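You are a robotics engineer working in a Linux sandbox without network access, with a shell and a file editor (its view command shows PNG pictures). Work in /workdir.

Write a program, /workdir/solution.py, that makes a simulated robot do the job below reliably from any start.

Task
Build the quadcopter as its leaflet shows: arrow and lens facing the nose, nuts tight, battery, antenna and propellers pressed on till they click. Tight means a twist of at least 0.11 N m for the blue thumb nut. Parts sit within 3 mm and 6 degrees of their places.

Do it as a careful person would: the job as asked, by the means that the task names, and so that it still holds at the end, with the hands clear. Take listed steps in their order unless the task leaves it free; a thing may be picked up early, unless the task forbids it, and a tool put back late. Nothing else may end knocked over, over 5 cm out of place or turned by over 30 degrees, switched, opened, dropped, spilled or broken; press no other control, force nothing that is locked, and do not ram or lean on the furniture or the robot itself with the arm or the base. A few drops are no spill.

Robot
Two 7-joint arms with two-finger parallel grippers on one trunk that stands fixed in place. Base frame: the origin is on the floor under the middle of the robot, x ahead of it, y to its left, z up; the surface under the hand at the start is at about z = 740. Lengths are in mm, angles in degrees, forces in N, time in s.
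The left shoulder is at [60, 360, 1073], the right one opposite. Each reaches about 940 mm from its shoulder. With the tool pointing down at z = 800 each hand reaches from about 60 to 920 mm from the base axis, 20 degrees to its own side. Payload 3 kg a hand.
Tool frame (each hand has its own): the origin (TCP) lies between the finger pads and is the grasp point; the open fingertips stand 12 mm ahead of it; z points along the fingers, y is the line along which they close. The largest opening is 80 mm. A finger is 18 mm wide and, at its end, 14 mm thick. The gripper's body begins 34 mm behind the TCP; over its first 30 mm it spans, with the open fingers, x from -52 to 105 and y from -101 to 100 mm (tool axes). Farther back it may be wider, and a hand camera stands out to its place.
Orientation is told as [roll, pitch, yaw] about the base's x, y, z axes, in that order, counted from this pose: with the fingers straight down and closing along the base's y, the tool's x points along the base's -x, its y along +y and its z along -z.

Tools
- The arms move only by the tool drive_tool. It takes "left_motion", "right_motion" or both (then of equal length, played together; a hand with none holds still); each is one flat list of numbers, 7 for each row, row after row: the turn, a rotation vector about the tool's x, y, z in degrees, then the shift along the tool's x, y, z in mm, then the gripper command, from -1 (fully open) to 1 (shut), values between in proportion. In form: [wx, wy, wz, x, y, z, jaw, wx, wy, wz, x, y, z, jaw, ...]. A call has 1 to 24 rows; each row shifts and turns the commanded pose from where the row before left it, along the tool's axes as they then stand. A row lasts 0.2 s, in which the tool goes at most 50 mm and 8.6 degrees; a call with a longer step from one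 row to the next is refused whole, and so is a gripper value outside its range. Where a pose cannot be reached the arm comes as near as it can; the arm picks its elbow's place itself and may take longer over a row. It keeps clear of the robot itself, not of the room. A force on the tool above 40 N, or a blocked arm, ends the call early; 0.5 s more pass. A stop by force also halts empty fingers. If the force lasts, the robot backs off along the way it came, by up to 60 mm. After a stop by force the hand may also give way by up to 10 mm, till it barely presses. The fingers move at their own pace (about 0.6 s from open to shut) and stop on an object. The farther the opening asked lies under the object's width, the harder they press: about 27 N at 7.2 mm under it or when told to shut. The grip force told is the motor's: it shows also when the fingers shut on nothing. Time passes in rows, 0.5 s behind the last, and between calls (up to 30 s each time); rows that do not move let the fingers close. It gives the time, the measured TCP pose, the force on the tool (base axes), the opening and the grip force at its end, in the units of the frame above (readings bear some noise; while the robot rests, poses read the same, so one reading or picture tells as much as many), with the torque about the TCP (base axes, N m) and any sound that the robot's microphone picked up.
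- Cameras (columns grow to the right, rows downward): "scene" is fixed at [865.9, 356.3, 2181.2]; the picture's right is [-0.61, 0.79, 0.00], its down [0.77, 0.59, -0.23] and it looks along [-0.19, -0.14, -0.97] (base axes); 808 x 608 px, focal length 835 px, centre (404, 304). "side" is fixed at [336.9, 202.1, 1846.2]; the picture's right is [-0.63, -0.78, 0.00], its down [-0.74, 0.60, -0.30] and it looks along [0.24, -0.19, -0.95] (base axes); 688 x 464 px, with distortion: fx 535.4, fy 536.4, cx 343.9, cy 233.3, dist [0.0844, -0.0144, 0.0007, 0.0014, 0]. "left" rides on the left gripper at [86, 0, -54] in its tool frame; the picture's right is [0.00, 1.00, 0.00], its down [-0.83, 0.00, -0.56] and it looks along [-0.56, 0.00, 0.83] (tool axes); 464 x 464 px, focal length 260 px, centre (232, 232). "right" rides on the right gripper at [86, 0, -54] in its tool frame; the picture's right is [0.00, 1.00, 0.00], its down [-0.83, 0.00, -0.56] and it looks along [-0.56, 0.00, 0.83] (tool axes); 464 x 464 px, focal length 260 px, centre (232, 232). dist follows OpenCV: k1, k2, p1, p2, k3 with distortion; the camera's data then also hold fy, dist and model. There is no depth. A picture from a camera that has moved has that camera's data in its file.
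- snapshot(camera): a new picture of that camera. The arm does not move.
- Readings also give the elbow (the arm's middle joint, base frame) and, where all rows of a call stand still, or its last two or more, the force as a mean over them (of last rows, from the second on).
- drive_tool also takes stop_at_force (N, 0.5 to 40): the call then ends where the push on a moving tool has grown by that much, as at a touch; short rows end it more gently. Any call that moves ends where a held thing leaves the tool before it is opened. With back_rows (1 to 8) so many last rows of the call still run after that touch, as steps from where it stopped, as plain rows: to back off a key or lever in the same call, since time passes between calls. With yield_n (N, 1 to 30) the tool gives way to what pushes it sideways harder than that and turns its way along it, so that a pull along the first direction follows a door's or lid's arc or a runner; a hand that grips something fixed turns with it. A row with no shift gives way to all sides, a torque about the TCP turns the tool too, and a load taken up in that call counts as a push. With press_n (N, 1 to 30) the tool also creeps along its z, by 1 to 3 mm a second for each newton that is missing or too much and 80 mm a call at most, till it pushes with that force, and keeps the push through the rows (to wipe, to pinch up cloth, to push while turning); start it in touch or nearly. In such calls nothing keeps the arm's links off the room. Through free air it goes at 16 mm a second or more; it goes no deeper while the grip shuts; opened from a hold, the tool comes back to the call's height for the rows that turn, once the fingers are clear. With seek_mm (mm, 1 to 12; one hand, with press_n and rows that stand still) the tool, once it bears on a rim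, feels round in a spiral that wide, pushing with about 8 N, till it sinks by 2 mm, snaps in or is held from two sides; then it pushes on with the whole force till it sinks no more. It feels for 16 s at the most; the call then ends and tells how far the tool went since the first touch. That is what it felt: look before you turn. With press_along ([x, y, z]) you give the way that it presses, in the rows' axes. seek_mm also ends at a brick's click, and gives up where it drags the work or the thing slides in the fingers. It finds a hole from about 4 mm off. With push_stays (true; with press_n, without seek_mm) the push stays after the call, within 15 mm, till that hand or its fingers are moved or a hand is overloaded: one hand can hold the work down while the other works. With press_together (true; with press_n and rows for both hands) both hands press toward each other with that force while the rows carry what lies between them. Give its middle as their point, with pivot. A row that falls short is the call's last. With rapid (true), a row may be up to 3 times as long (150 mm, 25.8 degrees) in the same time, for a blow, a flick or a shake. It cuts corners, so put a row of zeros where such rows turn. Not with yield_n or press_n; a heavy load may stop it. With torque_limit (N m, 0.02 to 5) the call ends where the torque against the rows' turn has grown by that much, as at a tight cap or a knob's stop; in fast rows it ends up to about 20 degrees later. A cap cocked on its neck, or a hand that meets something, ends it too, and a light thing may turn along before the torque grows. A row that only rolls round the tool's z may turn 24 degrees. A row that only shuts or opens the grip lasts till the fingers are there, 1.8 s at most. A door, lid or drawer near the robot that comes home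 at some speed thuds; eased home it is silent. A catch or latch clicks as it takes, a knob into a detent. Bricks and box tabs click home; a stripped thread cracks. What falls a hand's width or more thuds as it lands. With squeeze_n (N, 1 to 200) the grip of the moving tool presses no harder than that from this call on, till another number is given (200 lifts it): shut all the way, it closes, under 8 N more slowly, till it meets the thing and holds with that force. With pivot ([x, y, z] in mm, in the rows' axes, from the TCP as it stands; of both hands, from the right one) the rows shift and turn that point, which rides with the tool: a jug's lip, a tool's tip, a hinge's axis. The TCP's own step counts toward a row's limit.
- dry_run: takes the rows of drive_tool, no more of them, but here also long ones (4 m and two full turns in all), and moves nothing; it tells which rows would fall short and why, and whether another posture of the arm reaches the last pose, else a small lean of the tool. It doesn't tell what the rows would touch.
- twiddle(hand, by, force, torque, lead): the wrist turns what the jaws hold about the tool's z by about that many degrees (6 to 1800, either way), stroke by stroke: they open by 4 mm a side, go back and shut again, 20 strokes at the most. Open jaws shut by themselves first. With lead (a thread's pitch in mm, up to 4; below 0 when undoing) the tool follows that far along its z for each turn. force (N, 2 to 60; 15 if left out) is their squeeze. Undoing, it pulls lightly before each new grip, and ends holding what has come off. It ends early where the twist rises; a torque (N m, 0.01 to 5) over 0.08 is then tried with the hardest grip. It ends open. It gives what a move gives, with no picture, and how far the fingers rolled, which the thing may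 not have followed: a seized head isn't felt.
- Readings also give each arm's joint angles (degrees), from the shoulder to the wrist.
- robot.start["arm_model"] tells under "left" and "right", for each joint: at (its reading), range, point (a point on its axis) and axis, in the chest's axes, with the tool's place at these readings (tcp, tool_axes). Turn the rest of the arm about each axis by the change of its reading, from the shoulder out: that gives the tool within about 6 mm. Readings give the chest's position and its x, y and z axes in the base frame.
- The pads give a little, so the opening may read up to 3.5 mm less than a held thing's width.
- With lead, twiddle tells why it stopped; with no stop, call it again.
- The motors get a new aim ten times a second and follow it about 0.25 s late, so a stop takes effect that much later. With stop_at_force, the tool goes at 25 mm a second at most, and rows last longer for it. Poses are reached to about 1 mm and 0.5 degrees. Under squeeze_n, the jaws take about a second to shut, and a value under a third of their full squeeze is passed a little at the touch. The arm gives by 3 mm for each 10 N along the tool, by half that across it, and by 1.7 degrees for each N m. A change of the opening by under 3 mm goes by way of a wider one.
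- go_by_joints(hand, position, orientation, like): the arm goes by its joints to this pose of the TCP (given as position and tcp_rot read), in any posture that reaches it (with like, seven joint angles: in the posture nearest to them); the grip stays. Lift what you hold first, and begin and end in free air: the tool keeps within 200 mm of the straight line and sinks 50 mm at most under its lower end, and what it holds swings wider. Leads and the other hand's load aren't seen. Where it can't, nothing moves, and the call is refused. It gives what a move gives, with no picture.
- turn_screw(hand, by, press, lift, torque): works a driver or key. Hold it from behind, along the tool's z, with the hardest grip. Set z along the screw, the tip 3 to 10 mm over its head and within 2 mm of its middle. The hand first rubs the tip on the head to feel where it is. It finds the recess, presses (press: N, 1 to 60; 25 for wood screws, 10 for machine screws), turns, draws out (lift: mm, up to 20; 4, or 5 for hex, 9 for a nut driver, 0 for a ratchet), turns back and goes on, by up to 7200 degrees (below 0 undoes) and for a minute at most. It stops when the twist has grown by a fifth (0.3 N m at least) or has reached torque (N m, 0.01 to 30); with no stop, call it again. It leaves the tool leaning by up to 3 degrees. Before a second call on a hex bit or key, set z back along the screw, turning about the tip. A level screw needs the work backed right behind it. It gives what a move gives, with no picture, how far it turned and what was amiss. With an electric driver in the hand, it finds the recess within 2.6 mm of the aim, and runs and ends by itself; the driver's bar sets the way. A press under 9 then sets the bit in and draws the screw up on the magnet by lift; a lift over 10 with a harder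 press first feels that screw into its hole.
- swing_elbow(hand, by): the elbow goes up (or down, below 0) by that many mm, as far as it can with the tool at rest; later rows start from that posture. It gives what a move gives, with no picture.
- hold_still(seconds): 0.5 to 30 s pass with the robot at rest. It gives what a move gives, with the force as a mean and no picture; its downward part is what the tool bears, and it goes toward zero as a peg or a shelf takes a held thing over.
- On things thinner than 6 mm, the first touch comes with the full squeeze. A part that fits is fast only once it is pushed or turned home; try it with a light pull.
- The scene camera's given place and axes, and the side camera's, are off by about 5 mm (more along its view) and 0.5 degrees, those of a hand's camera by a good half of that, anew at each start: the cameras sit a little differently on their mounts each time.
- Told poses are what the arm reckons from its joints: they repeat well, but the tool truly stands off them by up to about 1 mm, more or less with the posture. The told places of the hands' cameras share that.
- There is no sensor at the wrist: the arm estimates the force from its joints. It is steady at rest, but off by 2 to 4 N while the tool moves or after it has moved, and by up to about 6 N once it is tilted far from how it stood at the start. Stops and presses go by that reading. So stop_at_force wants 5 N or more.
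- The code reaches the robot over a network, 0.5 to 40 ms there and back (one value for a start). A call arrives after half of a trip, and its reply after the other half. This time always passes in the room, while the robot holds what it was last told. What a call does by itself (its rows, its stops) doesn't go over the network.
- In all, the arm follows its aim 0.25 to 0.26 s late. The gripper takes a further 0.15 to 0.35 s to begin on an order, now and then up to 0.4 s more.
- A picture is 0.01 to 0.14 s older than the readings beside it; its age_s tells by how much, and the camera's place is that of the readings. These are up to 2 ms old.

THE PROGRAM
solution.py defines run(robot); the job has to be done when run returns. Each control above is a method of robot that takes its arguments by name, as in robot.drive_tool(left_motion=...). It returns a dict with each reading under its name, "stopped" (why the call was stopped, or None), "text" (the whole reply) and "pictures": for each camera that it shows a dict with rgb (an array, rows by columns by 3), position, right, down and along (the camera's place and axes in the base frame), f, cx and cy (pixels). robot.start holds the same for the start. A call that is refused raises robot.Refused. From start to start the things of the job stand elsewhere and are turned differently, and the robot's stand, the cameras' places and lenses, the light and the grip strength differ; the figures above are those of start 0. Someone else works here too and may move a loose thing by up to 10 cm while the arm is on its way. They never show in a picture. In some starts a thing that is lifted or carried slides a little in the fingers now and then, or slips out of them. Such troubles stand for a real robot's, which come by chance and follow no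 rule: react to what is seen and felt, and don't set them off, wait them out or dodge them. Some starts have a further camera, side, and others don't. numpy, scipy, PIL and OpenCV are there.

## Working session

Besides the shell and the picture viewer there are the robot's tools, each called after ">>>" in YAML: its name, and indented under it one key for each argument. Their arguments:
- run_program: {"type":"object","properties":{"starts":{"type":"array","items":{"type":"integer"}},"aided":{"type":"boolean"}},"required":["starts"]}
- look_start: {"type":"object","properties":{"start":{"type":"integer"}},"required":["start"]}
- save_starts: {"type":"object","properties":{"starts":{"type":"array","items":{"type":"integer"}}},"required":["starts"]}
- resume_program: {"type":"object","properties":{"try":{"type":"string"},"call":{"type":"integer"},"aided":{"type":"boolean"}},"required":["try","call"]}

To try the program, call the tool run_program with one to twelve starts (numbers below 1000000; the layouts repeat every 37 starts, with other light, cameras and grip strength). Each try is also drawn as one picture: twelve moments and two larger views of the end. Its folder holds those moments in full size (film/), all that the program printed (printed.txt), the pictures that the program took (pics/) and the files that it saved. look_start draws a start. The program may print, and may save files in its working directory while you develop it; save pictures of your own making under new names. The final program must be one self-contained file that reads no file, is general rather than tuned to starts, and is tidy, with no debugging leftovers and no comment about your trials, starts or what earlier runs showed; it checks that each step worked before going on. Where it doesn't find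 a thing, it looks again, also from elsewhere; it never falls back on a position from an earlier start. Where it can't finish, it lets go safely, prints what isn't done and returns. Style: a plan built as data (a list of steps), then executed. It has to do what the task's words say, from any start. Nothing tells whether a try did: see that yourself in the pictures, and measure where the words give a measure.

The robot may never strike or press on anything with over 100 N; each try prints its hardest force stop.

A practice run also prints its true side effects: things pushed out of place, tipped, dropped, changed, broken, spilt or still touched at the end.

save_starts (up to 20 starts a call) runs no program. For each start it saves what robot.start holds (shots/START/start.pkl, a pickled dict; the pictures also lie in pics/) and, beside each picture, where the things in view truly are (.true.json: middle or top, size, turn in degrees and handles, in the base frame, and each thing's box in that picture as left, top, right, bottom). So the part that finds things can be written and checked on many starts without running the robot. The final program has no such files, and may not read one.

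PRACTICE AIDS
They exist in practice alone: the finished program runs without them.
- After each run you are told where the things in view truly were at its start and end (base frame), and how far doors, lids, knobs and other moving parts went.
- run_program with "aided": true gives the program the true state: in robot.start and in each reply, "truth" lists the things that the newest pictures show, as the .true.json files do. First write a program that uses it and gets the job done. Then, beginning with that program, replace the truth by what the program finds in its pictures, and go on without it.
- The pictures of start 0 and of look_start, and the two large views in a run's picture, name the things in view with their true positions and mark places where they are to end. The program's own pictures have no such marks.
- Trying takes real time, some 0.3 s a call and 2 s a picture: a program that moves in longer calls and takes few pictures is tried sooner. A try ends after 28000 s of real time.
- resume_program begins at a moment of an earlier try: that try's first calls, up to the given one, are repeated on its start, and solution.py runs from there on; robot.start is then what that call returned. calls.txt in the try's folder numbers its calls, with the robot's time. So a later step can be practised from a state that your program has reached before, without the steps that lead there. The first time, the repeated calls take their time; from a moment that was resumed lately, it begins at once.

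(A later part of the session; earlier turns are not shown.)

```bash
cd /workdir && wc -l src/*.py && cat src/h_moves.py
```

```text
  153 src/a_geometry.py
  102 src/b_parts.py
  234 src/c_vision.py
  194 src/d_search.py
  145 src/e_hand.py
  136 src/f_kit.py
   94 src/g_bench.py
  504 src/h_moves.py
  275 src/i_job.py
 1837 total


# ---------------------------------------------------------------- finding, taking and setting down parts

Grasp = collections.namedtuple('Grasp', 'hand on_part width opening swing cost')
Push = collections.namedtuple('Push', 'hand start opening way end cost')
HOPELESS = 200


def together(hands, goals):
    """Moves both hands at once."""
    paths = [hand.poses([goal]) for hand, goal in zip(hands, goals)]
    count = max(map(len, paths)) + 2
    paths = [path + path[-1:] * (count - len(path)) for path in paths]
    for first in range(0, count, 24):
        reply = hands[0].robot.drive_tool(**{hand.name + '_motion': hand.rows(path[first:first + 24])
                                             for hand, path in zip(hands, paths)})
        for hand, path in zip(hands, paths):
            hand.read(reply)
            hand.aim = hand.tcp if reply['stopped'] or 'is now the measured' in reply['text'] else path[first:first + 24][-1]
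        if reply['stopped']:
            return


def bites(kind, T, width):
    """Whether both pads come well down the part's sides with the tool at pose T on it."""
    x, y, z = apply(inv(T), kind.top - (0, 0, 3)).T
    between = y[(np.abs(x) < 9) & (z < np.minimum(12.5, 18 - np.abs(x)))]
    return len(between) > 0 and np.ptp(between) > width - 4.5


@functools.cache
def holds(kind, any_way):
    """The tool's poses on a part: upright ones, those that serve to stand a toppled one up, or all.

    Each comes with a cost, the width there, the width that the open fingers must clear, and the swing by which
    the part falls in line with fingers that are skew or off its middle as they shut. The cheapest comes first."""
    skews, leans = (0,), [(0, 0)] if kind is kind.upright else [(-25, 0), (42, 0)]
    if any_way:
        leans = list(itertools.product((0, 10, -10, 20, -20, 30, -30, 38, 45), (0, 7, -7)))
        most = 0 if kind.period == ROUND else 60 if 'propeller' in kind.name else 30
        skews = range(-most, most + 1, 15)
    turns, found = range(0, 360, ROUND if kind.period == ROUND else 180), []
    for grip, turn, skew, (pitch, roll) in itertools.product(kind.grips + any_way * kind.spare, turns, skews, leans):
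        x, y, z, yaw, width = grip
        T = backed(tool(x, y, z - 8, yaw + turn + skew, pitch, roll), 8)
        T = raised(T, z - 12.5 - apply(T, finger_points(width + 10))[:, 2].min())
        points = apply(inv(T), kind.top)
        span = max(width, 2 * np.abs(points[(np.abs(points[:, 0]) < 11) & (points[:, 2] < 15), 1]).max(initial=0) * bool(skew))
        swing = flat(x, y, 0, skew) @ flat(-x, -y, 0)
        cost = (abs(pitch) + 4 * abs(roll) + 2 * abs(skew)) / 8 + 3 * (grip not in kind.grips)
        if roll and not bites(kind, inv(swing) @ T, width):
            continue
        if span < 71 and (any_way or T[:3, 2] @ kind.rest[:3, 2] < 0):
            found.append((cost + 6 * bool(skew), T, width, span, swing))
        if span < 56 and any_way and roll == x == y == 0 and kind.shape.high[2] < 30:
            found += [(cost + 8, shifted(T, by), width, 70, shifted(swing, by)) for by in np.outer(BOTH, T[:3, 1]) * (70 - span) / 2]
    return sorted(found, key=lambda hold: hold[0])


def beside(part):
    """Poses and openings at which the side of a finger stands next to the part, and the way in which it faces the part."""
    for yaw, pitch in itertools.product(range(0, 360, 10), (0, 15, -15, 30, -30, 38, 45)):
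        T = backed(tool(0, 0, 6, 0, pitch), 8)
        T = raised(T, 2 - apply(T, FINGER_POINTS)[:, 2].min())
        axes = flat(*part.T[:2, 3], TABLE, yaw)
        x, y, z = apply(inv(axes) @ part.T, part.kind.top).T
        for along, sense in itertools.product(np.linspace(x.min(), x.max(), 9)[1:-1], BOTH):
            band = np.abs(x - along + (z - 6) * np.tan(np.radians(pitch))) < 14 / np.cos(np.radians(pitch))
            for opening, face in ((0, 14), (80, -40), (80, 54)) * bool(band.any()):
                yield axes @ shifted(T, (along, sense * ((sense * y[band]).min() - 7 - face), 0)), opening, sense * axes[:3, 1]


def pushed(part, pushes):
    """About where the part comes to lie after each of some pushes of one length. Points on the table are complex numbers."""
    plane, shape = np.array([1, 1j, 0]), part.kind.shape
    normals, foot = (shape.left + shape.right) @ plane, shape.points[shape.points[:, 2] < 1] @ plane
    rim = np.flatnonzero((np.abs(normals) > 0.5) & (shape.points[:, 2] < 10))
    rim, middle, spread = rim[::len(rim) // 200 + 1], foot.mean(), 0.6 * foot.var()
    tips, sides, ways = (np.array([(apply(push.start, (0, 0, 8)), push.start[:3, 1], unit(push.way)) for push in pushes]) @ plane).T
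    fingers = np.array([[push.opening / 2 + 7] for push in pushes])
    turns = np.full(len(pushes), part.T[:3, 0] @ plane)
    places = part.T[:3, 3] @ plane + turns * middle
    for gone in np.arange(0, np.linalg.norm(pushes[0].way), 2):
        arms = np.outer(turns, shape.points[rim] @ plane - middle)
        seen = (arms + (places - tips - gone * ways)[:, None]) / sides[:, None]
        touch = (np.abs(seen.imag) < 10) & (np.abs(np.abs(seen.real) - fingers) < 7)
        arm = (arms * touch).sum(1) / np.maximum(touch.sum(1), 1)
        normal = -np.exp(1j * np.angle(turns * (touch @ normals[rim])))
        force = normal + 0.6 * ways
        spin = (force * arm.conj()).imag / spread
        size = 2.2 * touch.any(1) * np.maximum((ways / normal).real, 0) / np.maximum(((force + 1j * spin * arm) / normal).real, 0.5)
        places, turns = places + size * force, turns * np.exp(1j * size * spin)
    return [flat(place.real, place.imag, TABLE, np.angle(turn, deg=True)) for place, turn in zip(places - turns * middle, turns)]


class Handler:
    """Both hands at the bench; one works while the other is parked."""

    def __init__(self, robot):
        self.hands = [Hand(robot, 'left'), Hand(robot, 'right')]
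        self.bench = Bench()
        self.site, self.surveys = None, 0

    # ---- moving about

    def travel(self, hand, goal, lowest=100):
        """Takes the hand to the goal on the lowest way that is clear."""
        for other in self.hands:
            if other is not hand:
                self.park(other)
        self.follow(hand, goal, lowest)

    def park(self, hand):
        goal = tool(310, 430 * hand.side, TABLE + 320)
        if np.linalg.norm((goal - hand.tcp)[:3, 3]) > 20:
            self.follow(hand, goal, 160)

    def follow(self, hand, goal, lowest):
        room = self.bench.room(hand.held)
        load = apply(hand.in_hand, hand.held.kind.shape.points[::6]) if hand.held else np.zeros((0, 3))
        opening = max(hand.width, hand.opening)
        best = None
        for detour, height in itertools.product((0, 120, 240), (40, 70, 100, 130, 170, 220, 280, 340)):
            ends = [backed(T, max(TABLE + max(height, lowest) - T[2, 3], 0) / -T[2, 2]) for T in (hand.aim, goal)]
            inner = [shifted(T, detour * unit(np.array([420 - T[0, 3], 100 * hand.side - T[1, 3], 0]))) if T[0, 3] > 520 else T
                     for T in ends]
            corners = [ends[0], *inner, ends[1], goal]
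            poses = hand.poses(corners, 12)
            across = [T for T in poses if min(np.linalg.norm((T - end)[:2, 3]) for end in ends) > 30
                      and T[2, 3] > min(end[2, 3] for end in ends) - 1] or poses[-1:]
            depth = room.depth(poses, opening, load)
            depth = max(depth.max() - max(depth[0], depth[-1]), 0)
            cost = (20 * depth + room.depth(across, opening, load, wide=True).max() + (height + detour) / 30
                    + 2 * max(max(map(hand.stretch, poses)) - 700, 0) + room.cramping(hand, across) / 3)
            if best is None or cost < best[0]:
                best = cost, depth, corners
        _, depth, corners = best
        corners = [T for T, before in zip(corners, [hand.aim] + corners) if not np.allclose(T, before)] or [goal]
        done = hand.go(*corners, still=2, **({'stop_at_force': 10} if depth > 2 else {}))
        hand.aim = hand.tcp
        if not done and np.linalg.norm((goal - hand.tcp)[:3, 3]) > 8:
            raise Setback(f'the {hand.name} hand was stopped on its way: {hand.reply["stopped"]}')

    # ---- looking

    def look(self, hand):
        view = hand.look()
        if hand.held:
            self.check_load(hand, view)
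        return view

    def survey(self):
        """Pairs of views of the whole table from both hands, from other places each time."""
        back, aside = ((0, 0), (30, 70), (15, -70))[self.surveys % 3]
        self.surveys += 1
        for hand in self.hands:
            hand.opening = 80.0
            if hand.tcp[2, 3] < TABLE + 200:
                self.park(hand)
        together(self.hands, [raised(hand.aim, max(TABLE + 345 - hand.aim[2, 3], 0)) for hand in self.hands])
        pairs = []
        for x, pitch, ys in ((420, 20, (420, -140)), (420, 20, (140, -420)), (625, 10, (140, -420)), (625, 10, (420, -140))):
            views = []
            for half in (-25, 25):
                together(self.hands, [tool(x - back, y + aside + half, TABLE + 420, 0, pitch) @ inv(pose(hand.camera.nominal[:3, 3]))
                                      for hand, y in zip(self.hands, ys)])
                views.append([hand.look() for hand in self.hands])
            pairs += zip(*views)
        return pairs

    def calibrate(self, hand, part):
        """Finds the error of the hand camera's mount from views of a large part with the wrist turned three ways."""
        room, views = self.bench.room(), []
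        inwards = unit((hand.shoulder - part.T[:3, 3]) * (1, 1, 0))
        for turn, height in ((75, 95), (0, 150), (-75, 95)):
            places = [shifted(tool(*part.T[:2, 3], TABLE + height, hand.bearing(part.T[:3, 3]) + turn * hand.side),
                              back * (inwards + (0, 0, 0.3))) for back in range(0, 300, 20)]
            self.travel(hand, next(T for T in places if hand.reaches(T) and room.depth([T], 80, wide=True)[0] == 0))
            views.append(hand.look())
        self.find_near(part, views, least=0.18)
        return calibrate(part.kind.shape, part.T, views)

    def explore(self, step):
        """Finds the furniture and all parts, and calibrates the cameras."""
        pairs = self.survey()
        views = [view for pair in pairs for view in pair]
        for hand in self.hands:
            balance([view for view in views if view.camera is hand.camera])
        found = search(KINDS['frame'], Mosaic(views, *TABLE_TOP), least=0.18)
        if not found:
            raise Setback('the frame is not to be seen')
        frame = found[0]
        self.bench.loose = [frame]
        self.bench.furniture = furniture(pairs, Relief().add(apply(frame.T, frame.kind.top)))
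        for hand in self.hands[::-1]:
            frame.T, support = self.calibrate(hand, frame)
            if support < 0.4:
                hand.camera.error = np.eye(4)
                raise Setback(f'the {hand.name} camera could not be calibrated')
        self.bench.loose = []
        self.take_stock(pairs)

    def take_stock(self, pairs):
        """Finds the loose parts and the furniture in a survey's views."""
        bench = self.bench
        mosaic = Mosaic([view for pair in pairs for view in pair], *TABLE_TOP)
        bench.loose = []
        for kind in KINDS.values():
            wanted = kind.count - sum(part.kind is kind for part in bench.built.values())
            if wanted:
                bench.loose += search(kind, mosaic, bench.parts(), wanted)
        tops = Relief()
        for part in bench.parts():
            tops.add(apply(part.T, part.kind.top))
        bench.furniture = furniture(pairs, tops)

    def find_near(self, part, views, taken=(), **options):
        """Searches the views for a part round its last known place, apart from the taken parts; tells whether it was found."""
        found = search(part.kind.upright, Mosaic(views, part.T[:2, 3] - 125, part.T[:2, 3] + 125), taken, **options)
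        if found:
            part.kind, part.T = found[0].kind, found[0].T
        return bool(found)

    def sight(self, part, views):
        """Refines a loose part's pose from close views; tells whether it lies where it was thought to."""
        T, support = part.kind.fit(part.T, views, (6, 6, 0.45, 0.15, 0.15, 10), self.bench.around(part), prior=levelled(part.T))
        last = Outline(part.kind.shape, T, views[-1], self.bench.around(part)).support(T)
        note('sight', part.kind.name, offset_of(inv(part.T) @ T), support, last.mean())
        if len(last) < 10 or min(support, last.mean()) < 0.45:
            return False
        part.T = T
        return True

    def seek(self, hand, part, taken=()):
        """Looks for a part that is not where it was, from above and then from other sides; tells whether it was found."""
        views = []
        for height, turn in ((190, 0), (230, 60), (230, -60)):
            self.travel(hand, self.lookout(hand, part.T[:3, 3], height, turn))
            views.append(self.look(hand))
            if self.find_near(part, views, taken):
                return True
        return False

    def seek_loose(self, hand, part):
        """Finds a loose part again, or else strikes it off, so that the whole table is searched."""
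        taken = [other for other in self.bench.parts(part) if other.kind.name == part.kind.name or other not in self.bench.loose]
        if not self.seek(hand, part, taken):
            self.bench.loose.remove(part)

    def loose_part(self, kind, near):
        """The loose part of this kind that lies nearest to a pose."""
        if not any(part.kind.upright is kind for part in self.bench.loose):
            self.take_stock(self.survey())
        parts = [part for part in self.bench.loose if part.kind.upright is kind]
        if not parts:
            raise Setback(f'no {kind.name} is to be seen')
        return min(parts, key=lambda part: np.linalg.norm((part.T - near)[:2, 3]) + 100 * len(part.failed))

    def lookout(self, hand, point, height, turn):
        """A clear pose within reach from which the hand's camera sees the surroundings of the point."""
        room = self.bench.room(hand.held)
        yaw = hand.bearing(point) + turn
        inwards = unit((hand.shoulder - point) * (1, 1, 0))
        above = flat(*point[:2], TABLE + height, yaw) @ pose((30, 0, 0)) @ DOWN
        places = [shifted(above, back * (inwards + (0, 0, 0.6))) for back in range(0, 300, 20)]
        return next((T for T in places if hand.reaches(T) and room.depth([T], 80, wide=True)[0] == 0), places[-1])

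    # ---- choosing a grasp

    def strain(self, hand, G):
        """What it costs to have the hand at pose G, near the ends of its reach or across the other hand's side."""
        return (np.interp(abs(hand.spin(G)), (0, 150, 170), (0, 1, 4)) + np.interp(hand.stretch(G), (600, 690, 710), (0, 2, 9))
                + max(-hand.side * G[1, 3], 0) / 50)

    def grasps(self, part, T, goals=None, room=None, bound=np.inf):
        """The ways to take the part from pose T, best first: proper ones that reach a goal too, or without goals, any."""
        room, found = room or self.bench.room(part), []
        for (effort, on_part, width, span, swing), hand in itertools.product(holds(part.kind, not goals), self.hands):
            if effort > bound:
                break
            G = T @ on_part
            if not (hand.reaches(G) and hand.reaches(backed(G, 100))) or goals and not any(hand.reaches(goal @ on_part) for goal in goals):
                continue
            failures = part.failures(on_part)
            least = effort + 3 * failures + self.strain(hand, G)
            if least < bound and least + 10 * room.depth([G], min(span + 8, 80))[0] < bound + 30:
                way = [backed(G, by) for by in (0, 30, 60, 100)]
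                least += room.cramping(hand, way) / 3 + 12 * (not np.allclose(swing, np.eye(4)) and room.near.at(apply(T @ swing, part.kind.top)).any())
                for spare in (14, 8):
                    opening = min(span + spare, 80)
                    cost = (least + (14 - spare) / 3 + 10 * (1 + failures) * room.depth(way, opening).max()
                            + min(room.depth(way, opening, wide=True).max(), 40) / 10)
                    found.append(Grasp(hand, on_part, width, opening, swing, cost))
                    bound = min(bound, cost + 4)
        return sorted(found, key=lambda grasp: grasp.cost)

    def pushes(self, part, bound):
        """The pushes that the hands can give the part with the side of a finger, and that cost less than the bound."""
        whole, room, options = self.bench.room(), self.bench.room(part), []
        for (G, opening, way), hand in itertools.product(beside(part), self.hands):
            approach = [backed(G, by) for by in (0, 35, 100)]
            if hand.reaches(G) and hand.reaches(approach[-1]):
                cost = (tilt_of(G @ DOWN) / 16 + self.strain(hand, G) / 2 + 10 * whole.depth(approach, opening).max()
                        + 8 * part.failures(inv(part.T) @ G))
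                if cost < bound:
                    cost += room.cramping(hand, approach) / 3 + min(room.depth(approach, opening, wide=True).max(), 40) / 10
                    options += [Push(hand, G, opening, apply(flat(0, 0, 0, turn), way), None, cost) for turn in (0, 35, -35)]
        for length in (20, 35, 50, 75):
            options = [push._replace(way=length * unit(push.way), cost=push.cost + 0.7) for push in options]
            options = [push._replace(end=T) for push, T in zip(options, options and pushed(part, options))
                       if push.hand.reaches(shifted(push.start, push.way)) and not room.near.at(apply(T, part.kind.top)).any()]
            yield from options

    def best_push(self, part, bound):
        """The push after which the part would be easiest to take, if both together cost less than the bound."""
        room, best, seen = self.bench.room(part), None, set()
        for push in sorted(self.pushes(part, bound - 8), key=lambda push: push.cost):
            end = tuple(np.rint(np.r_[push.end[:2, 3] / 20, yaw_of(push.end) % part.kind.period / 15]))
            cost = push.cost + (np.linalg.norm((push.end - self.site)[:2, 3]) - np.linalg.norm((part.T - self.site)[:2, 3]) + 80) / 20
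            if end in seen or cost > bound:
                continue
            depth = room.depth([shifted(push.start, share * push.way) for share in (0, 0.3, 0.65, 1)], push.opening)
            if depth.max() < depth[0] + 0.5:
                seen.add(end)
                for turn in (0, -12, 12):
                    if cost < bound:
                        after = self.grasps(part, push.end @ flat(0, 0, 0, turn), room=room, bound=min(3 * (bound - cost), HOPELESS))
                        cost += min([grasp.cost for grasp in after] + [HOPELESS]) / 3
                if cost < bound:
                    best, bound = push._replace(cost=cost), cost
        return best

    # ---- taking and setting down

    def approach(self, hand, part, on_part, opening):
        """Brings the fingers down to a pose on a loose part, watching it on the way; gives that pose."""
        hand.opening, planned, views = opening, part.T, []
        part.failed.append(on_part)
        for distance in (100, 40):
            if views:
                hand.go(backed(part.T @ on_part, distance), step=20)
            else:
                self.travel(hand, backed(part.T @ on_part, distance))
            views.append(hand.look())
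            if not self.sight(part, views):
                self.seek_loose(hand, part)
                raise Setback(f'the {part.kind.name} is not where it was')
            if np.abs(offset_of(inv(planned) @ part.T)).max() > 7:
                raise Setback(f'the {part.kind.name} has moved')
        G = part.T @ on_part
        hand.go(backed(G, 8), step=8, still=0, stop_at_force=7) and hand.go(G, step=2.5, stop_at_force=7)
        note('down', offset_of(inv(part.T @ on_part) @ hand.tcp), hand.force, hand.reply['stopped'])
        if apply(inv(G), hand.tcp[:3, 3])[2] < -2.5:
            hand.go(backed(G, 60), step=15)
            raise Setback(f'a finger came down on something beside the {part.kind.name}')
        return G

    def push(self, part, push):
        """Pushes a part with the side of a finger, and looks where it has come to lie."""
        hand = push.hand
        note('push', part.kind.name, hand.name, offset_of(push.start @ DOWN), push.opening, push.way, offset_of(inv(part.T) @ push.end), push.cost)
        G, before = self.approach(hand, part, inv(part.T) @ push.start, push.opening), part.T
        hand.go(shifted(G, push.way), step=4, stop_at_force=8)
        note('pushed', (hand.tcp - G)[:3, 3], hand.force, hand.reply['stopped'])
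        clear = shifted(hand.aim, -6 * unit(push.way))
        hand.go(clear, backed(clear, 70), step=10)
        part.T = push.end
        self.seek_loose(hand, part)
        note('RESULT', offset_of(inv(before) @ part.T))
        if part not in self.bench.loose:
            raise Setback(f'the {part.kind.name} is not to be seen after a push')

    def take(self, part, grasp):
        hand, on_part = grasp.hand, grasp.on_part
        G = self.approach(hand, part, on_part, grasp.opening)
        hand.set_jaws(0)
        note('shut', hand.width, grasp.width, hand.force)
        skew = yaw_of(grasp.swing)
        if not grasp.width - 4.5 < hand.width < (grasp.opening - 5 if skew else grasp.width + 3):
            hand.set_jaws(grasp.opening)
            hand.go(backed(G, 60), step=15)
            raise Setback(f'the fingers missed the {part.kind.name}')
        view, options = hand.look(), []
        middle = apply(on_part, (0, 0, 8))
        for share, slid in itertools.product(np.linspace(0, 1, 6), (0, 5, -5)) if skew else ((0, 0),):
            T = part.T @ pose(middle, (0, 0, -share * skew)) @ pose(-middle) @ grasp.swing
            T = shifted(T, hand.tcp[:3, 1] * (hand.tcp[:3, 1] @ (hand.tcp - G)[:3, 3]) + slid * unit(hand.tcp[:3, 0] * (1, 1, 0)))
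            slack = 0.5 + abs(skew) / 15, 0.5 + abs(skew) / 15, 0.4, 0.7 if on_part[2, 1] ** 2 < 1e-3 else 5, 0.2, 3
            options += [(T, 0.35), part.kind.fit(T, [view], slack, self.bench.around(part))]
        T, support = max(options, key=lambda option: option[1])
        note('held', offset_of(inv(part.T) @ T), support, offset_of(inv(T) @ hand.tcp @ DOWN))
        part.T = T
        hand.held, hand.in_hand, hand.grip_width = part, inv(hand.tcp) @ part.T, hand.width
        hand.grip_outline = Outline(part.kind.shape, part.T, view, self.bench.around(part)).learn(part.T)
        part.failed.pop()
        hand.go(raised(hand.aim, 12), step=6, still=0)

    def check_load(self, hand, view):
        """Follows the held part's pose in the fingers by the edges that it showed when taken, and hides it in the view."""
        part = hand.held
        if hand.width < hand.grip_width - 4:
            raise Setback(f'the {part.kind.name} slipped out')
        expected, outline = hand.tcp @ hand.in_hand, hand.grip_outline.in_view(view)
        if len(outline.points) > 15:
            options = []
            for x, z, pitch in ((0, 0, 0), (0, 3, 0), (0, 7, 0), (3, 0, 0), (-3, 0, 0), (0, 0, 5), (0, 0, -5), (0, 2, 12), (0, 2, -12)):
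                T = hand.tcp @ pose((x, 0, z), (0, pitch, 0)) @ hand.in_hand
                for reach in (2, 1.5) if not options else (7, 4, 2.5, 1.5):
                    T = align([outline], T, expected, (2, 0.5, 3, 1, 4, 0.01 if part.kind.period == ROUND else 2), reach)
                options.append((outline.support(T).mean() - 0.04 * bool(options), T))
            support, T = max(options, key=lambda option: option[0])
            shift = np.linalg.norm(outline.project(T)[0] - outline.project(expected)[0], axis=1).mean()
            note('load', offset_of(inv(expected) @ T), support, shift, len(outline.points))
            if support > 0.4 and shift > 0.45:
                note('SLID', offset_of(inv(hand.tcp) @ T @ inv(hand.in_hand)))
                hand.in_hand = inv(hand.tcp) @ T
        part.T = hand.tcp @ hand.in_hand
        view.hidden.append(part.thing)

    def let_go(self, hand, rise=45):
        part, hand.held = hand.held, None
        part.T = hand.tcp @ hand.in_hand
        hand.set_jaws(hand.grip_width + 9)
        hand.go(backed(hand.aim, 15), step=5, still=0)
        hand.go(backed(hand.aim, rise - 15), step=15)
        return part

    def set_down(self, hand, T):
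        """Lays the held part on the table at pose T."""
        self.travel(hand, raised(T @ inv(hand.in_hand), 22), 40)
        self.look(hand)
        G = T @ inv(hand.in_hand)
        hand.go(raised(G, 6), step=8, still=0, stop_at_force=7) and hand.go(raised(G, -1.3), step=1.2, stop_at_force=6)
        part = self.let_go(hand, 70)
        part.T = levelled(part.T)
        if not self.sight(part, [hand.look()]):
            self.seek_loose(hand, part)
            raise Setback(f'the {part.kind.name} did not stay where it was laid')

    def free_place(self, hand, goals=None):
        """A pose on the table for the held part, clear of all else and of the drone's site, at which it is easy to take again."""
        part, on_part, room = hand.held, inv(hand.in_hand), self.bench.room(hand.held)
        space = Relief(room.near.heights).add(apply(self.site, DRONE.top)).distances()
        options = np.array(list(itertools.product(range(280, 720, 20), range(-440, 441, 20), range(0, 360, 30))), float)
        points = part.kind.top[::len(part.kind.top) // 40]
        clearance = np.zeros(len(options))
        for yaw in range(0, 360, 30):
            rows = options[:, 2] == yaw
            clearance[rows] = space.at(options[rows, None, :2] + turned(points[:, :2], yaw)).min(1)
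        to_site = np.linalg.norm(options[:, :2] - self.site[:2, 3], axis=1)
        costs = (np.maximum(60 - clearance, 0) / 5 + np.linalg.norm(options[:, :2] - part.T[:2, 3], axis=1) / 200 + to_site / 150
                 + np.abs(wrap(options[:, 2] - yaw_of(part.T))) / 180
                 + 1e3 * ((clearance < 8) | (to_site < 160 * (part.kind.name == 'antenna'))))
        best, tried = None, 0
        for index in np.argsort(costs):
            if best and (costs[index] > best[0] or tried > 400) or costs[index] > 1e3:
                break
            T = flat(*options[index, :2], TABLE, options[index, 2])
            G = T @ on_part
            if hand.reaches(G) and hand.reaches(backed(G, 70)):
                again, tried = self.grasps(part, T, goals or [T], room), tried + 1
                cost = (costs[index] + 10 * room.depth([G, backed(G, 40)], hand.grip_width + 9).max()
                        + (room.cramping(hand, [G]) + (again[0].cost if again else 99)) / 3)
                if best is None or cost < best[0]:
                    best = cost, T
        note('place', part.kind.name, best and (best[0], offset_of(best[1]), offset_of(best[1] @ on_part @ DOWN)), tried)
        return best[1] if best else levelled(part.T)

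    def shift(self, part, goals=None):
        """Moves a part, taken in whatever way is possible, to a free place; an awkward one is first pushed to lie better."""
        for tries_left in (3, 2, 1, 0):
            options = self.grasps(part, part.T)
            cost = min([grasp.cost for grasp in options] + [HOPELESS])
            push = tries_left and cost > (16 if part.kind is part.kind.upright else 50) and self.best_push(part, cost)
            if not push:
                break
            self.push(part, push)
        if not options:
            raise Setback(f'the {part.kind.name} is out of reach')
        grasp = options[0]
        note('shift', part.kind.name, grasp.hand.name, offset_of(grasp.on_part @ DOWN), yaw_of(grasp.swing), grasp.cost)
        self.take(part, grasp)
        self.set_down(grasp.hand, self.free_place(grasp.hand, goals))

    def stand_up(self, hand):
        """Sets the toppled part that the hand holds on its foot."""
        part, rest = hand.held, hand.held.kind.rest
        part.kind, part.T, part.failed, hand.in_hand = part.kind.upright, part.T @ rest, [], hand.in_hand @ rest
        hand.grip_outline.refer_to(rest)
        self.set_down(hand, self.free_place(hand))

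    def free_hands(self):
        """After a setback, lays down what a hand still holds, or looks for what has slipped out of it."""
        for hand in self.hands:
            part = hand.held
            if part:
                hand.set_jaws(0)
                part.T = levelled(hand.tcp @ hand.in_hand)
                if hand.width > hand.grip_width - 4:
                    self.set_down(hand, self.free_place(hand))
                else:
                    hand.held, hand.opening = None, 50
                    self.seek_loose(hand, part)
```

```bash
cd /workdir && cat src/i_job.py
```

```text
# ---------------------------------------------------------------- the job

PITCH, RUN_DOWN = 0.8, 2070


def snapped(hand):
    return any(word in sound for sound in hand.heard for word in ('snap', 'click'))


def sits(part, support, least=0.4):
    """Whether a part of the drone is seen at its seat."""
    return len(support) > 10 and support.mean() > least and np.linalg.norm(part.misfit[:3]) < 2.5


class Job(Handler):
    def choose_site(self, frame):
        """A pose for the frame, in easy reach of both hands, with as few parts as can be in the drone's way."""
        places = grid(np.arange(340.0, 620, 10), np.arange(-180.0, 181, 10)).reshape(-1, 3)[:, :2]
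        outline, feet = DRONE.top[::60, :2], DRONE.top[np.abs(DRONE.top[:, :2]).max(1) < 95][::40, :2]
        fixed = self.bench.furniture.distances()
        tall = Relief(self.bench.furniture.heights > 35).distances().at(places)
        loose = [(part, Relief().add(apply(part.T, part.kind.top)).distances()) for part in self.bench.loose if part is not frame]
        options = []
        for yaw in range(0, 180, 10):
            cost = (np.linalg.norm((places - (440, 0)) * (1, 1.3), axis=1) / 120 + np.maximum(230 - tall, 0) / 5
                    + np.maximum(32 - fixed.at(places[:, None] + turned(feet, yaw)).min(1), 0))
            for part, distance in loose:
                gap = distance.at(places[:, None] + turned(outline, yaw)).min(1)
                if part.kind.name == 'antenna':
                    gap = np.minimum(gap, distance.at(places) - 115)
                cost += (gap < 30) * (2 if part.kind.name == 'antenna' else 1) + np.maximum(55 - gap, 0) / 100
            options += [(cost.min(), flat(*places[cost.argmin()], TABLE, yaw + turn)) for turn in (0, 180)]
        best = min(cost for cost, _ in options)
        return [T for cost, T in sorted(options, key=lambda option: option[0]) if cost < best + 0.4]

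    def make_room(self, part, T):
        """Moves loose parts out of the way of a part that is to go to pose T."""
        needed = Relief().add(apply(T, part.kind.top)).grown(26)
        for other in list(self.bench.loose):
            close = other.kind.name == 'antenna' and np.linalg.norm((other.T - self.site)[:2, 3]) < 140
            if other is not part and (close or needed.at(apply(other.T, other.kind.top)).any()):
                self.shift(other)

    def fetch(self, part, goals=None):
        """Takes the part properly, so that it can be put at one of the goals; gives the hand and that goal's index."""
        def arrival(hand, G, width):
            depths = [room.depth([G], width + 9, wide=wide)[0] for wide in (False, True)]
            return 10 * depths[0] + min(depths[1], 40) / 20 + self.strain(hand, G) if hand.reaches(G) else np.inf
        for _ in range(3):
            room, ends = self.bench.room(part), goals or [part.T]
            easiest = min(arrival(hand, goal @ on_part, width) for hand in self.hands for goal in goals
                          for _, on_part, width, *_ in holds(part.kind, False)) if goals else 0
            options = [(grasp.cost + (arrival(grasp.hand, goal @ grasp.on_part, grasp.width) if goals else 0), grasp, index)
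                       for grasp in self.grasps(part, part.T, ends, room)[:12] for index, goal in enumerate(ends)]
            cost, grasp, index = min(options, key=lambda option: option[0], default=(np.inf, None, None))
            note('fetch', part.kind.name, part.T[:2, 3], cost, easiest, grasp and (grasp.cost, grasp.hand.name))
            if cost < easiest + 21:
                self.take(part, grasp)
                return grasp.hand, index
            self.shift(part, goals)
        raise Setback(f'no good grasp for the {part.kind.name}')

    def lay_out(self, step):
        """Moves the frame to where both hands can work all round it."""
        frame = self.loose_part(KINDS[step.kind], np.eye(4))
        sites = self.choose_site(frame)
        ways = [(grasp.cost + np.abs(yaw_of(inv(frame.T) @ T)) / 180 + rank / 10, grasp, T)
                for grasp in self.grasps(frame, frame.T)[:30] for rank, T in enumerate(sites)
                if grasp.hand.reaches(T @ inv(grasp.swing) @ grasp.on_part)]
        if not ways:
            raise Setback('the frame is out of reach')
        _, grasp, self.site = min(ways, key=lambda way: way[0])
        note('site', offset_of(self.site), grasp.hand.name, offset_of(grasp.on_part @ DOWN), grasp.cost)
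        self.make_room(frame, self.site)
        self.take(frame, grasp)
        self.set_down(grasp.hand, self.site)
        self.site = frame.T
        self.bench.loose.remove(frame)
        self.bench.built[step.name] = frame

    # ---- watching the drone

    def sight_drone(self, views):
        """Refines the poses of the drone's parts from the views; gives the supports of their edges, or None if it has moved."""
        parts = list(self.bench.built.values())
        before = [part.T for part in parts]
        supports = fit_together(parts, views)
        note('drone', offset_of(inv(before[0]) @ parts[0].T), np.concatenate(supports).mean(), np.array([s.mean() if len(s) else -1 for s in supports]))
        if np.concatenate([[0], *supports]).mean() > 0.45:
            self.site = parts[0].T
            return dict(zip(self.bench.built, supports))
        for part, T in zip(parts, before):
            part.T = T
        return None

    def view_drone(self, hand, base, place):
        """Looks at the drone with the tool at a place on one of its parts, and follows it where it has moved."""
        for _ in range(3):
            if np.abs(offset_of(inv(base.T @ place) @ hand.tcp)).max() > 3:
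                self.travel(hand, base.T @ place, 40)
            view = self.look(hand)
            supports = self.sight_drone([view])
            if supports:
                return view, supports
            drone = self.bench.drone()
            if self.seek(hand, drone):
                self.bench.move_drone(drone.T)
        raise Setback('the drone is not to be found')

    # ---- putting parts on

    def line_up(self, hand, goal):
        """Brings the held part to the goal from above, making up for the arm's own small miss."""
        aim = wanted = goal @ inv(hand.in_hand)
        for attempt in range(5):
            hand.go(raised(aim, 5), aim, step=3)
            miss = apply(inv(goal) @ hand.tcp @ hand.in_hand, hand.held.kind.holes) - hand.held.kind.holes
            note('line', offset_of(inv(goal) @ hand.tcp @ hand.in_hand))
            if np.linalg.norm(miss[:, :2], axis=1).max() < 0.3 + 0.05 * attempt:
                break
            aim = aim @ pose(*np.split(offset_of(inv(hand.tcp) @ wanted) * (1 if attempt == 0 else 0.7), 2))

    def lower(self, hand, goal):
        """Lowers the held part to a little beyond the goal, or till it bears."""
        start, total = hand.aim, (hand.tcp @ hand.in_hand - goal)[2, 3] + 2
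        depths = np.r_[np.arange(1, min(7, total)), np.arange(7, total - 8, 3), np.arange(max(total - 8, 7), total), total]
        hand.drive([raised(start, -depth) for depth in (*depths, total)], stop_at_force=9)
        note('lower', offset_of(inv(goal) @ hand.tcp @ hand.in_hand), hand.force, bool(hand.reply['stopped']), hand.heard)

    def insert(self, step, short):
        """Fetches the step's part and lowers it till it is at most `short` over its seat; gives the hand."""
        kind, base = KINDS[step.kind], self.bench.built[step.base]
        part = self.loose_part(kind, base.T @ step.seat)
        if part.kind is not kind:
            self.stand_up(self.fetch(part)[0])
        self.make_room(part, base.T @ step.seat)
        hand, index = self.fetch(part, [base.T @ step.seat @ twin for twin in kind.twins])
        seat = step.seat @ kind.twins[index]
        for aside in ((0, 0), (0, 0), (0.8, 0), (-0.8, 0), (0, 0.8), (0, -0.8)):
            first, _ = self.view_drone(hand, base, raised(seat, kind.entry + 38) @ inv(hand.in_hand))
            hand.go(raised(base.T @ seat, kind.entry + 5) @ inv(hand.in_hand), step=8)
            if not self.sight_drone([first, self.look(hand)]):
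                continue
            goal, hand.heard = base.T @ seat, []
            self.line_up(hand, goal @ pose((*aside, kind.entry + 2.5)))
            for _ in range(3):
                self.lower(hand, goal)
                if not short < (hand.tcp @ hand.in_hand - goal)[2, 3] < kind.entry - 1:
                    break
            self.look(hand)
            if (part.T - goal)[2, 3] < short:
                return hand
            hand.go(raised(hand.aim, (goal - part.T)[2, 3] + kind.entry + 8), step=5)
        part.failed.append(inv(hand.in_hand))
        raise Setback(f'the {step.name} does not go on')

    def leave(self, hand, step):
        """Lets go of the part at its seat, and checks that it sits there."""
        part, base = self.let_go(hand), self.bench.built[step.base]
        part.T, part.base, part.seat = base.T @ step.seat, base, step.seat
        self.bench.loose.remove(part)
        self.bench.built[step.name] = part
        for turn in (0, -60 * np.sign(hand.spin(hand.aim))):
            support = self.view_drone(hand, base, inv(base.T) @ hand.aim @ flat(0, 0, 0, -turn))[1][step.name]
            note('RESULT', step.name, part.misfit, support.mean(), len(support))
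            if sits(part, support):
                return
        self.bench.loose.append(self.bench.built.pop(step.name))
        raise Setback(f'the {step.name} does not sit right')

    def lay(self, step):
        self.leave(self.insert(step, 2), step)

    def click(self, step):
        hand = self.insert(step, 3.5)
        for _ in range(5):
            if not snapped(hand):
                hand.go(raised(hand.aim, -1.2), step=1)
                note('press', offset_of(inv(self.bench.built[step.base].T @ step.seat) @ hand.tcp @ hand.in_hand), hand.force, hand.heard)
        if not snapped(hand):
            hand.go(raised(hand.aim, hand.held.kind.entry + 12), step=4)
            raise Setback(f'the {step.name} does not click')
        self.leave(hand, step)

    def screw(self, step):
        """Runs a nut down to just over its seat; drawn tight alone, it would tip the canopy."""
        hand = self.insert(step, 6)
        left = RUN_DOWN
        while True:
            stroke = min(left, hand.spin(hand.aim) + 140)
            hand.roll(stroke)
            left -= stroke
            if left < 1:
                break
            hand.set_jaws(27)
            hand.roll(hand.spin(hand.aim) - 140)
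            hand.go(hand.aim @ pose((0, 0, stroke * PITCH / 360)), still=0)
            hand.set_jaws(0)
        self.leave(hand, step)

    def wring(self, hand, nut):
        """Gives a nut one stroke with the hardest grip; tells how far it went before the fingers slipped on it.

        The fingers bear down on it, which keeps the drone from turning along; they slide down the nut once they slip."""
        hand.opening, yaw = 27, hand.bearing(nut.T[:3, 3]) - 45 * hand.side + 130
        self.view_drone(hand, nut, inv(nut.T) @ tool(*nut.T[:2, 3], nut.T[2, 3] + 55, yaw))
        grip = tool(*nut.T[:2, 3], nut.T[2, 3] + 20.3, yaw)
        hand.go(raised(grip, 8), step=12, still=0)
        hand.go(grip, step=3)
        hand.go(shifted(grip, (grip - hand.tcp)[:3, 3]))
        hand.set_jaws(0)
        hand.go(raised(hand.aim, -2.5))
        gripped, height, angle = hand.width > 15, hand.tcp[2, 3], 0
        note('loaded', nut.misfit, offset_of(inv(nut.T) @ hand.tcp @ DOWN), hand.force, hand.width, hand.reply[hand.name + '_gripper_force'])
        while gripped and angle < 240:
            hand.roll(60, step=10)
            note('turned', angle, height - hand.tcp[2, 3] - (angle + 60) * PITCH / 360, hand.force, hand.heard)
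            if height - hand.tcp[2, 3] > (angle + 60) * PITCH / 360 + 0.5:
                break
            angle += 60
        hand.set_jaws(27)
        hand.go(raised(hand.aim, 37), step=12)
        if not gripped:
            raise Setback('the fingers missed the nut')
        return angle

    def tighten(self, step):
        """Turns a nut on till the hardest grip slips on it at once, which takes about 0.15 N m."""
        nut = self.bench.built[step.name]
        hand = min(self.hands, key=lambda hand: np.linalg.norm((hand.tcp - nut.T)[:2, 3]))
        if not any(self.wring(hand, nut) == 0 and nut.misfit[2] < 0.8 for _ in range(6)):
            raise Setback(f'the {step.name} does not come tight')

    def inspect(self, step):
        """Looks at the whole drone from two sides."""
        frame, hand = self.bench.built['frame'], min(self.hands, key=lambda hand: np.linalg.norm((hand.tcp - self.site)[:2, 3]))
        views = [self.view_drone(hand, frame, inv(frame.T) @ self.lookout(hand, frame.T[:3, 3], 150, turn))[0] for turn in (0, 90 * hand.side)]
        supports = self.sight_drone(views) or {}
        amiss = [name for name, part in self.bench.built.items()
                 if part.base and len(supports.get(name, ())) > 30 and not sits(part, supports[name], 0.2)]
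        if amiss:
            raise Setback('not at its place: ' + ', '.join(amiss))

    # ---- running the plan

    def attempt(self, action, *arguments):
        """Runs an action with free hands, again after each setback; tells whether it worked."""
        for _ in range(7):
            try:
                self.free_hands()
                action(*arguments)
                return True
            except (Setback, self.hands[0].robot.Refused) as setback:
                print('Setback:', setback)
                note('SETBACK', setback)
        return False

    def withdraw(self):
        for hand in self.hands:
            self.park(hand)

    def execute(self, plan):
        """Runs the steps in their order; gives those that are not done."""
        left = list(plan)
        while left and self.attempt(getattr(self, left[0].action), left[0]):
            left.pop(0)
        self.attempt(self.withdraw)
        return left


def run(robot):
    left = Job(robot).execute(PLAN)
    print('Not done: ' + ', '.join(f'{step.action} {step.name}' for step in left) if left else 'The quadcopter is built.')
```

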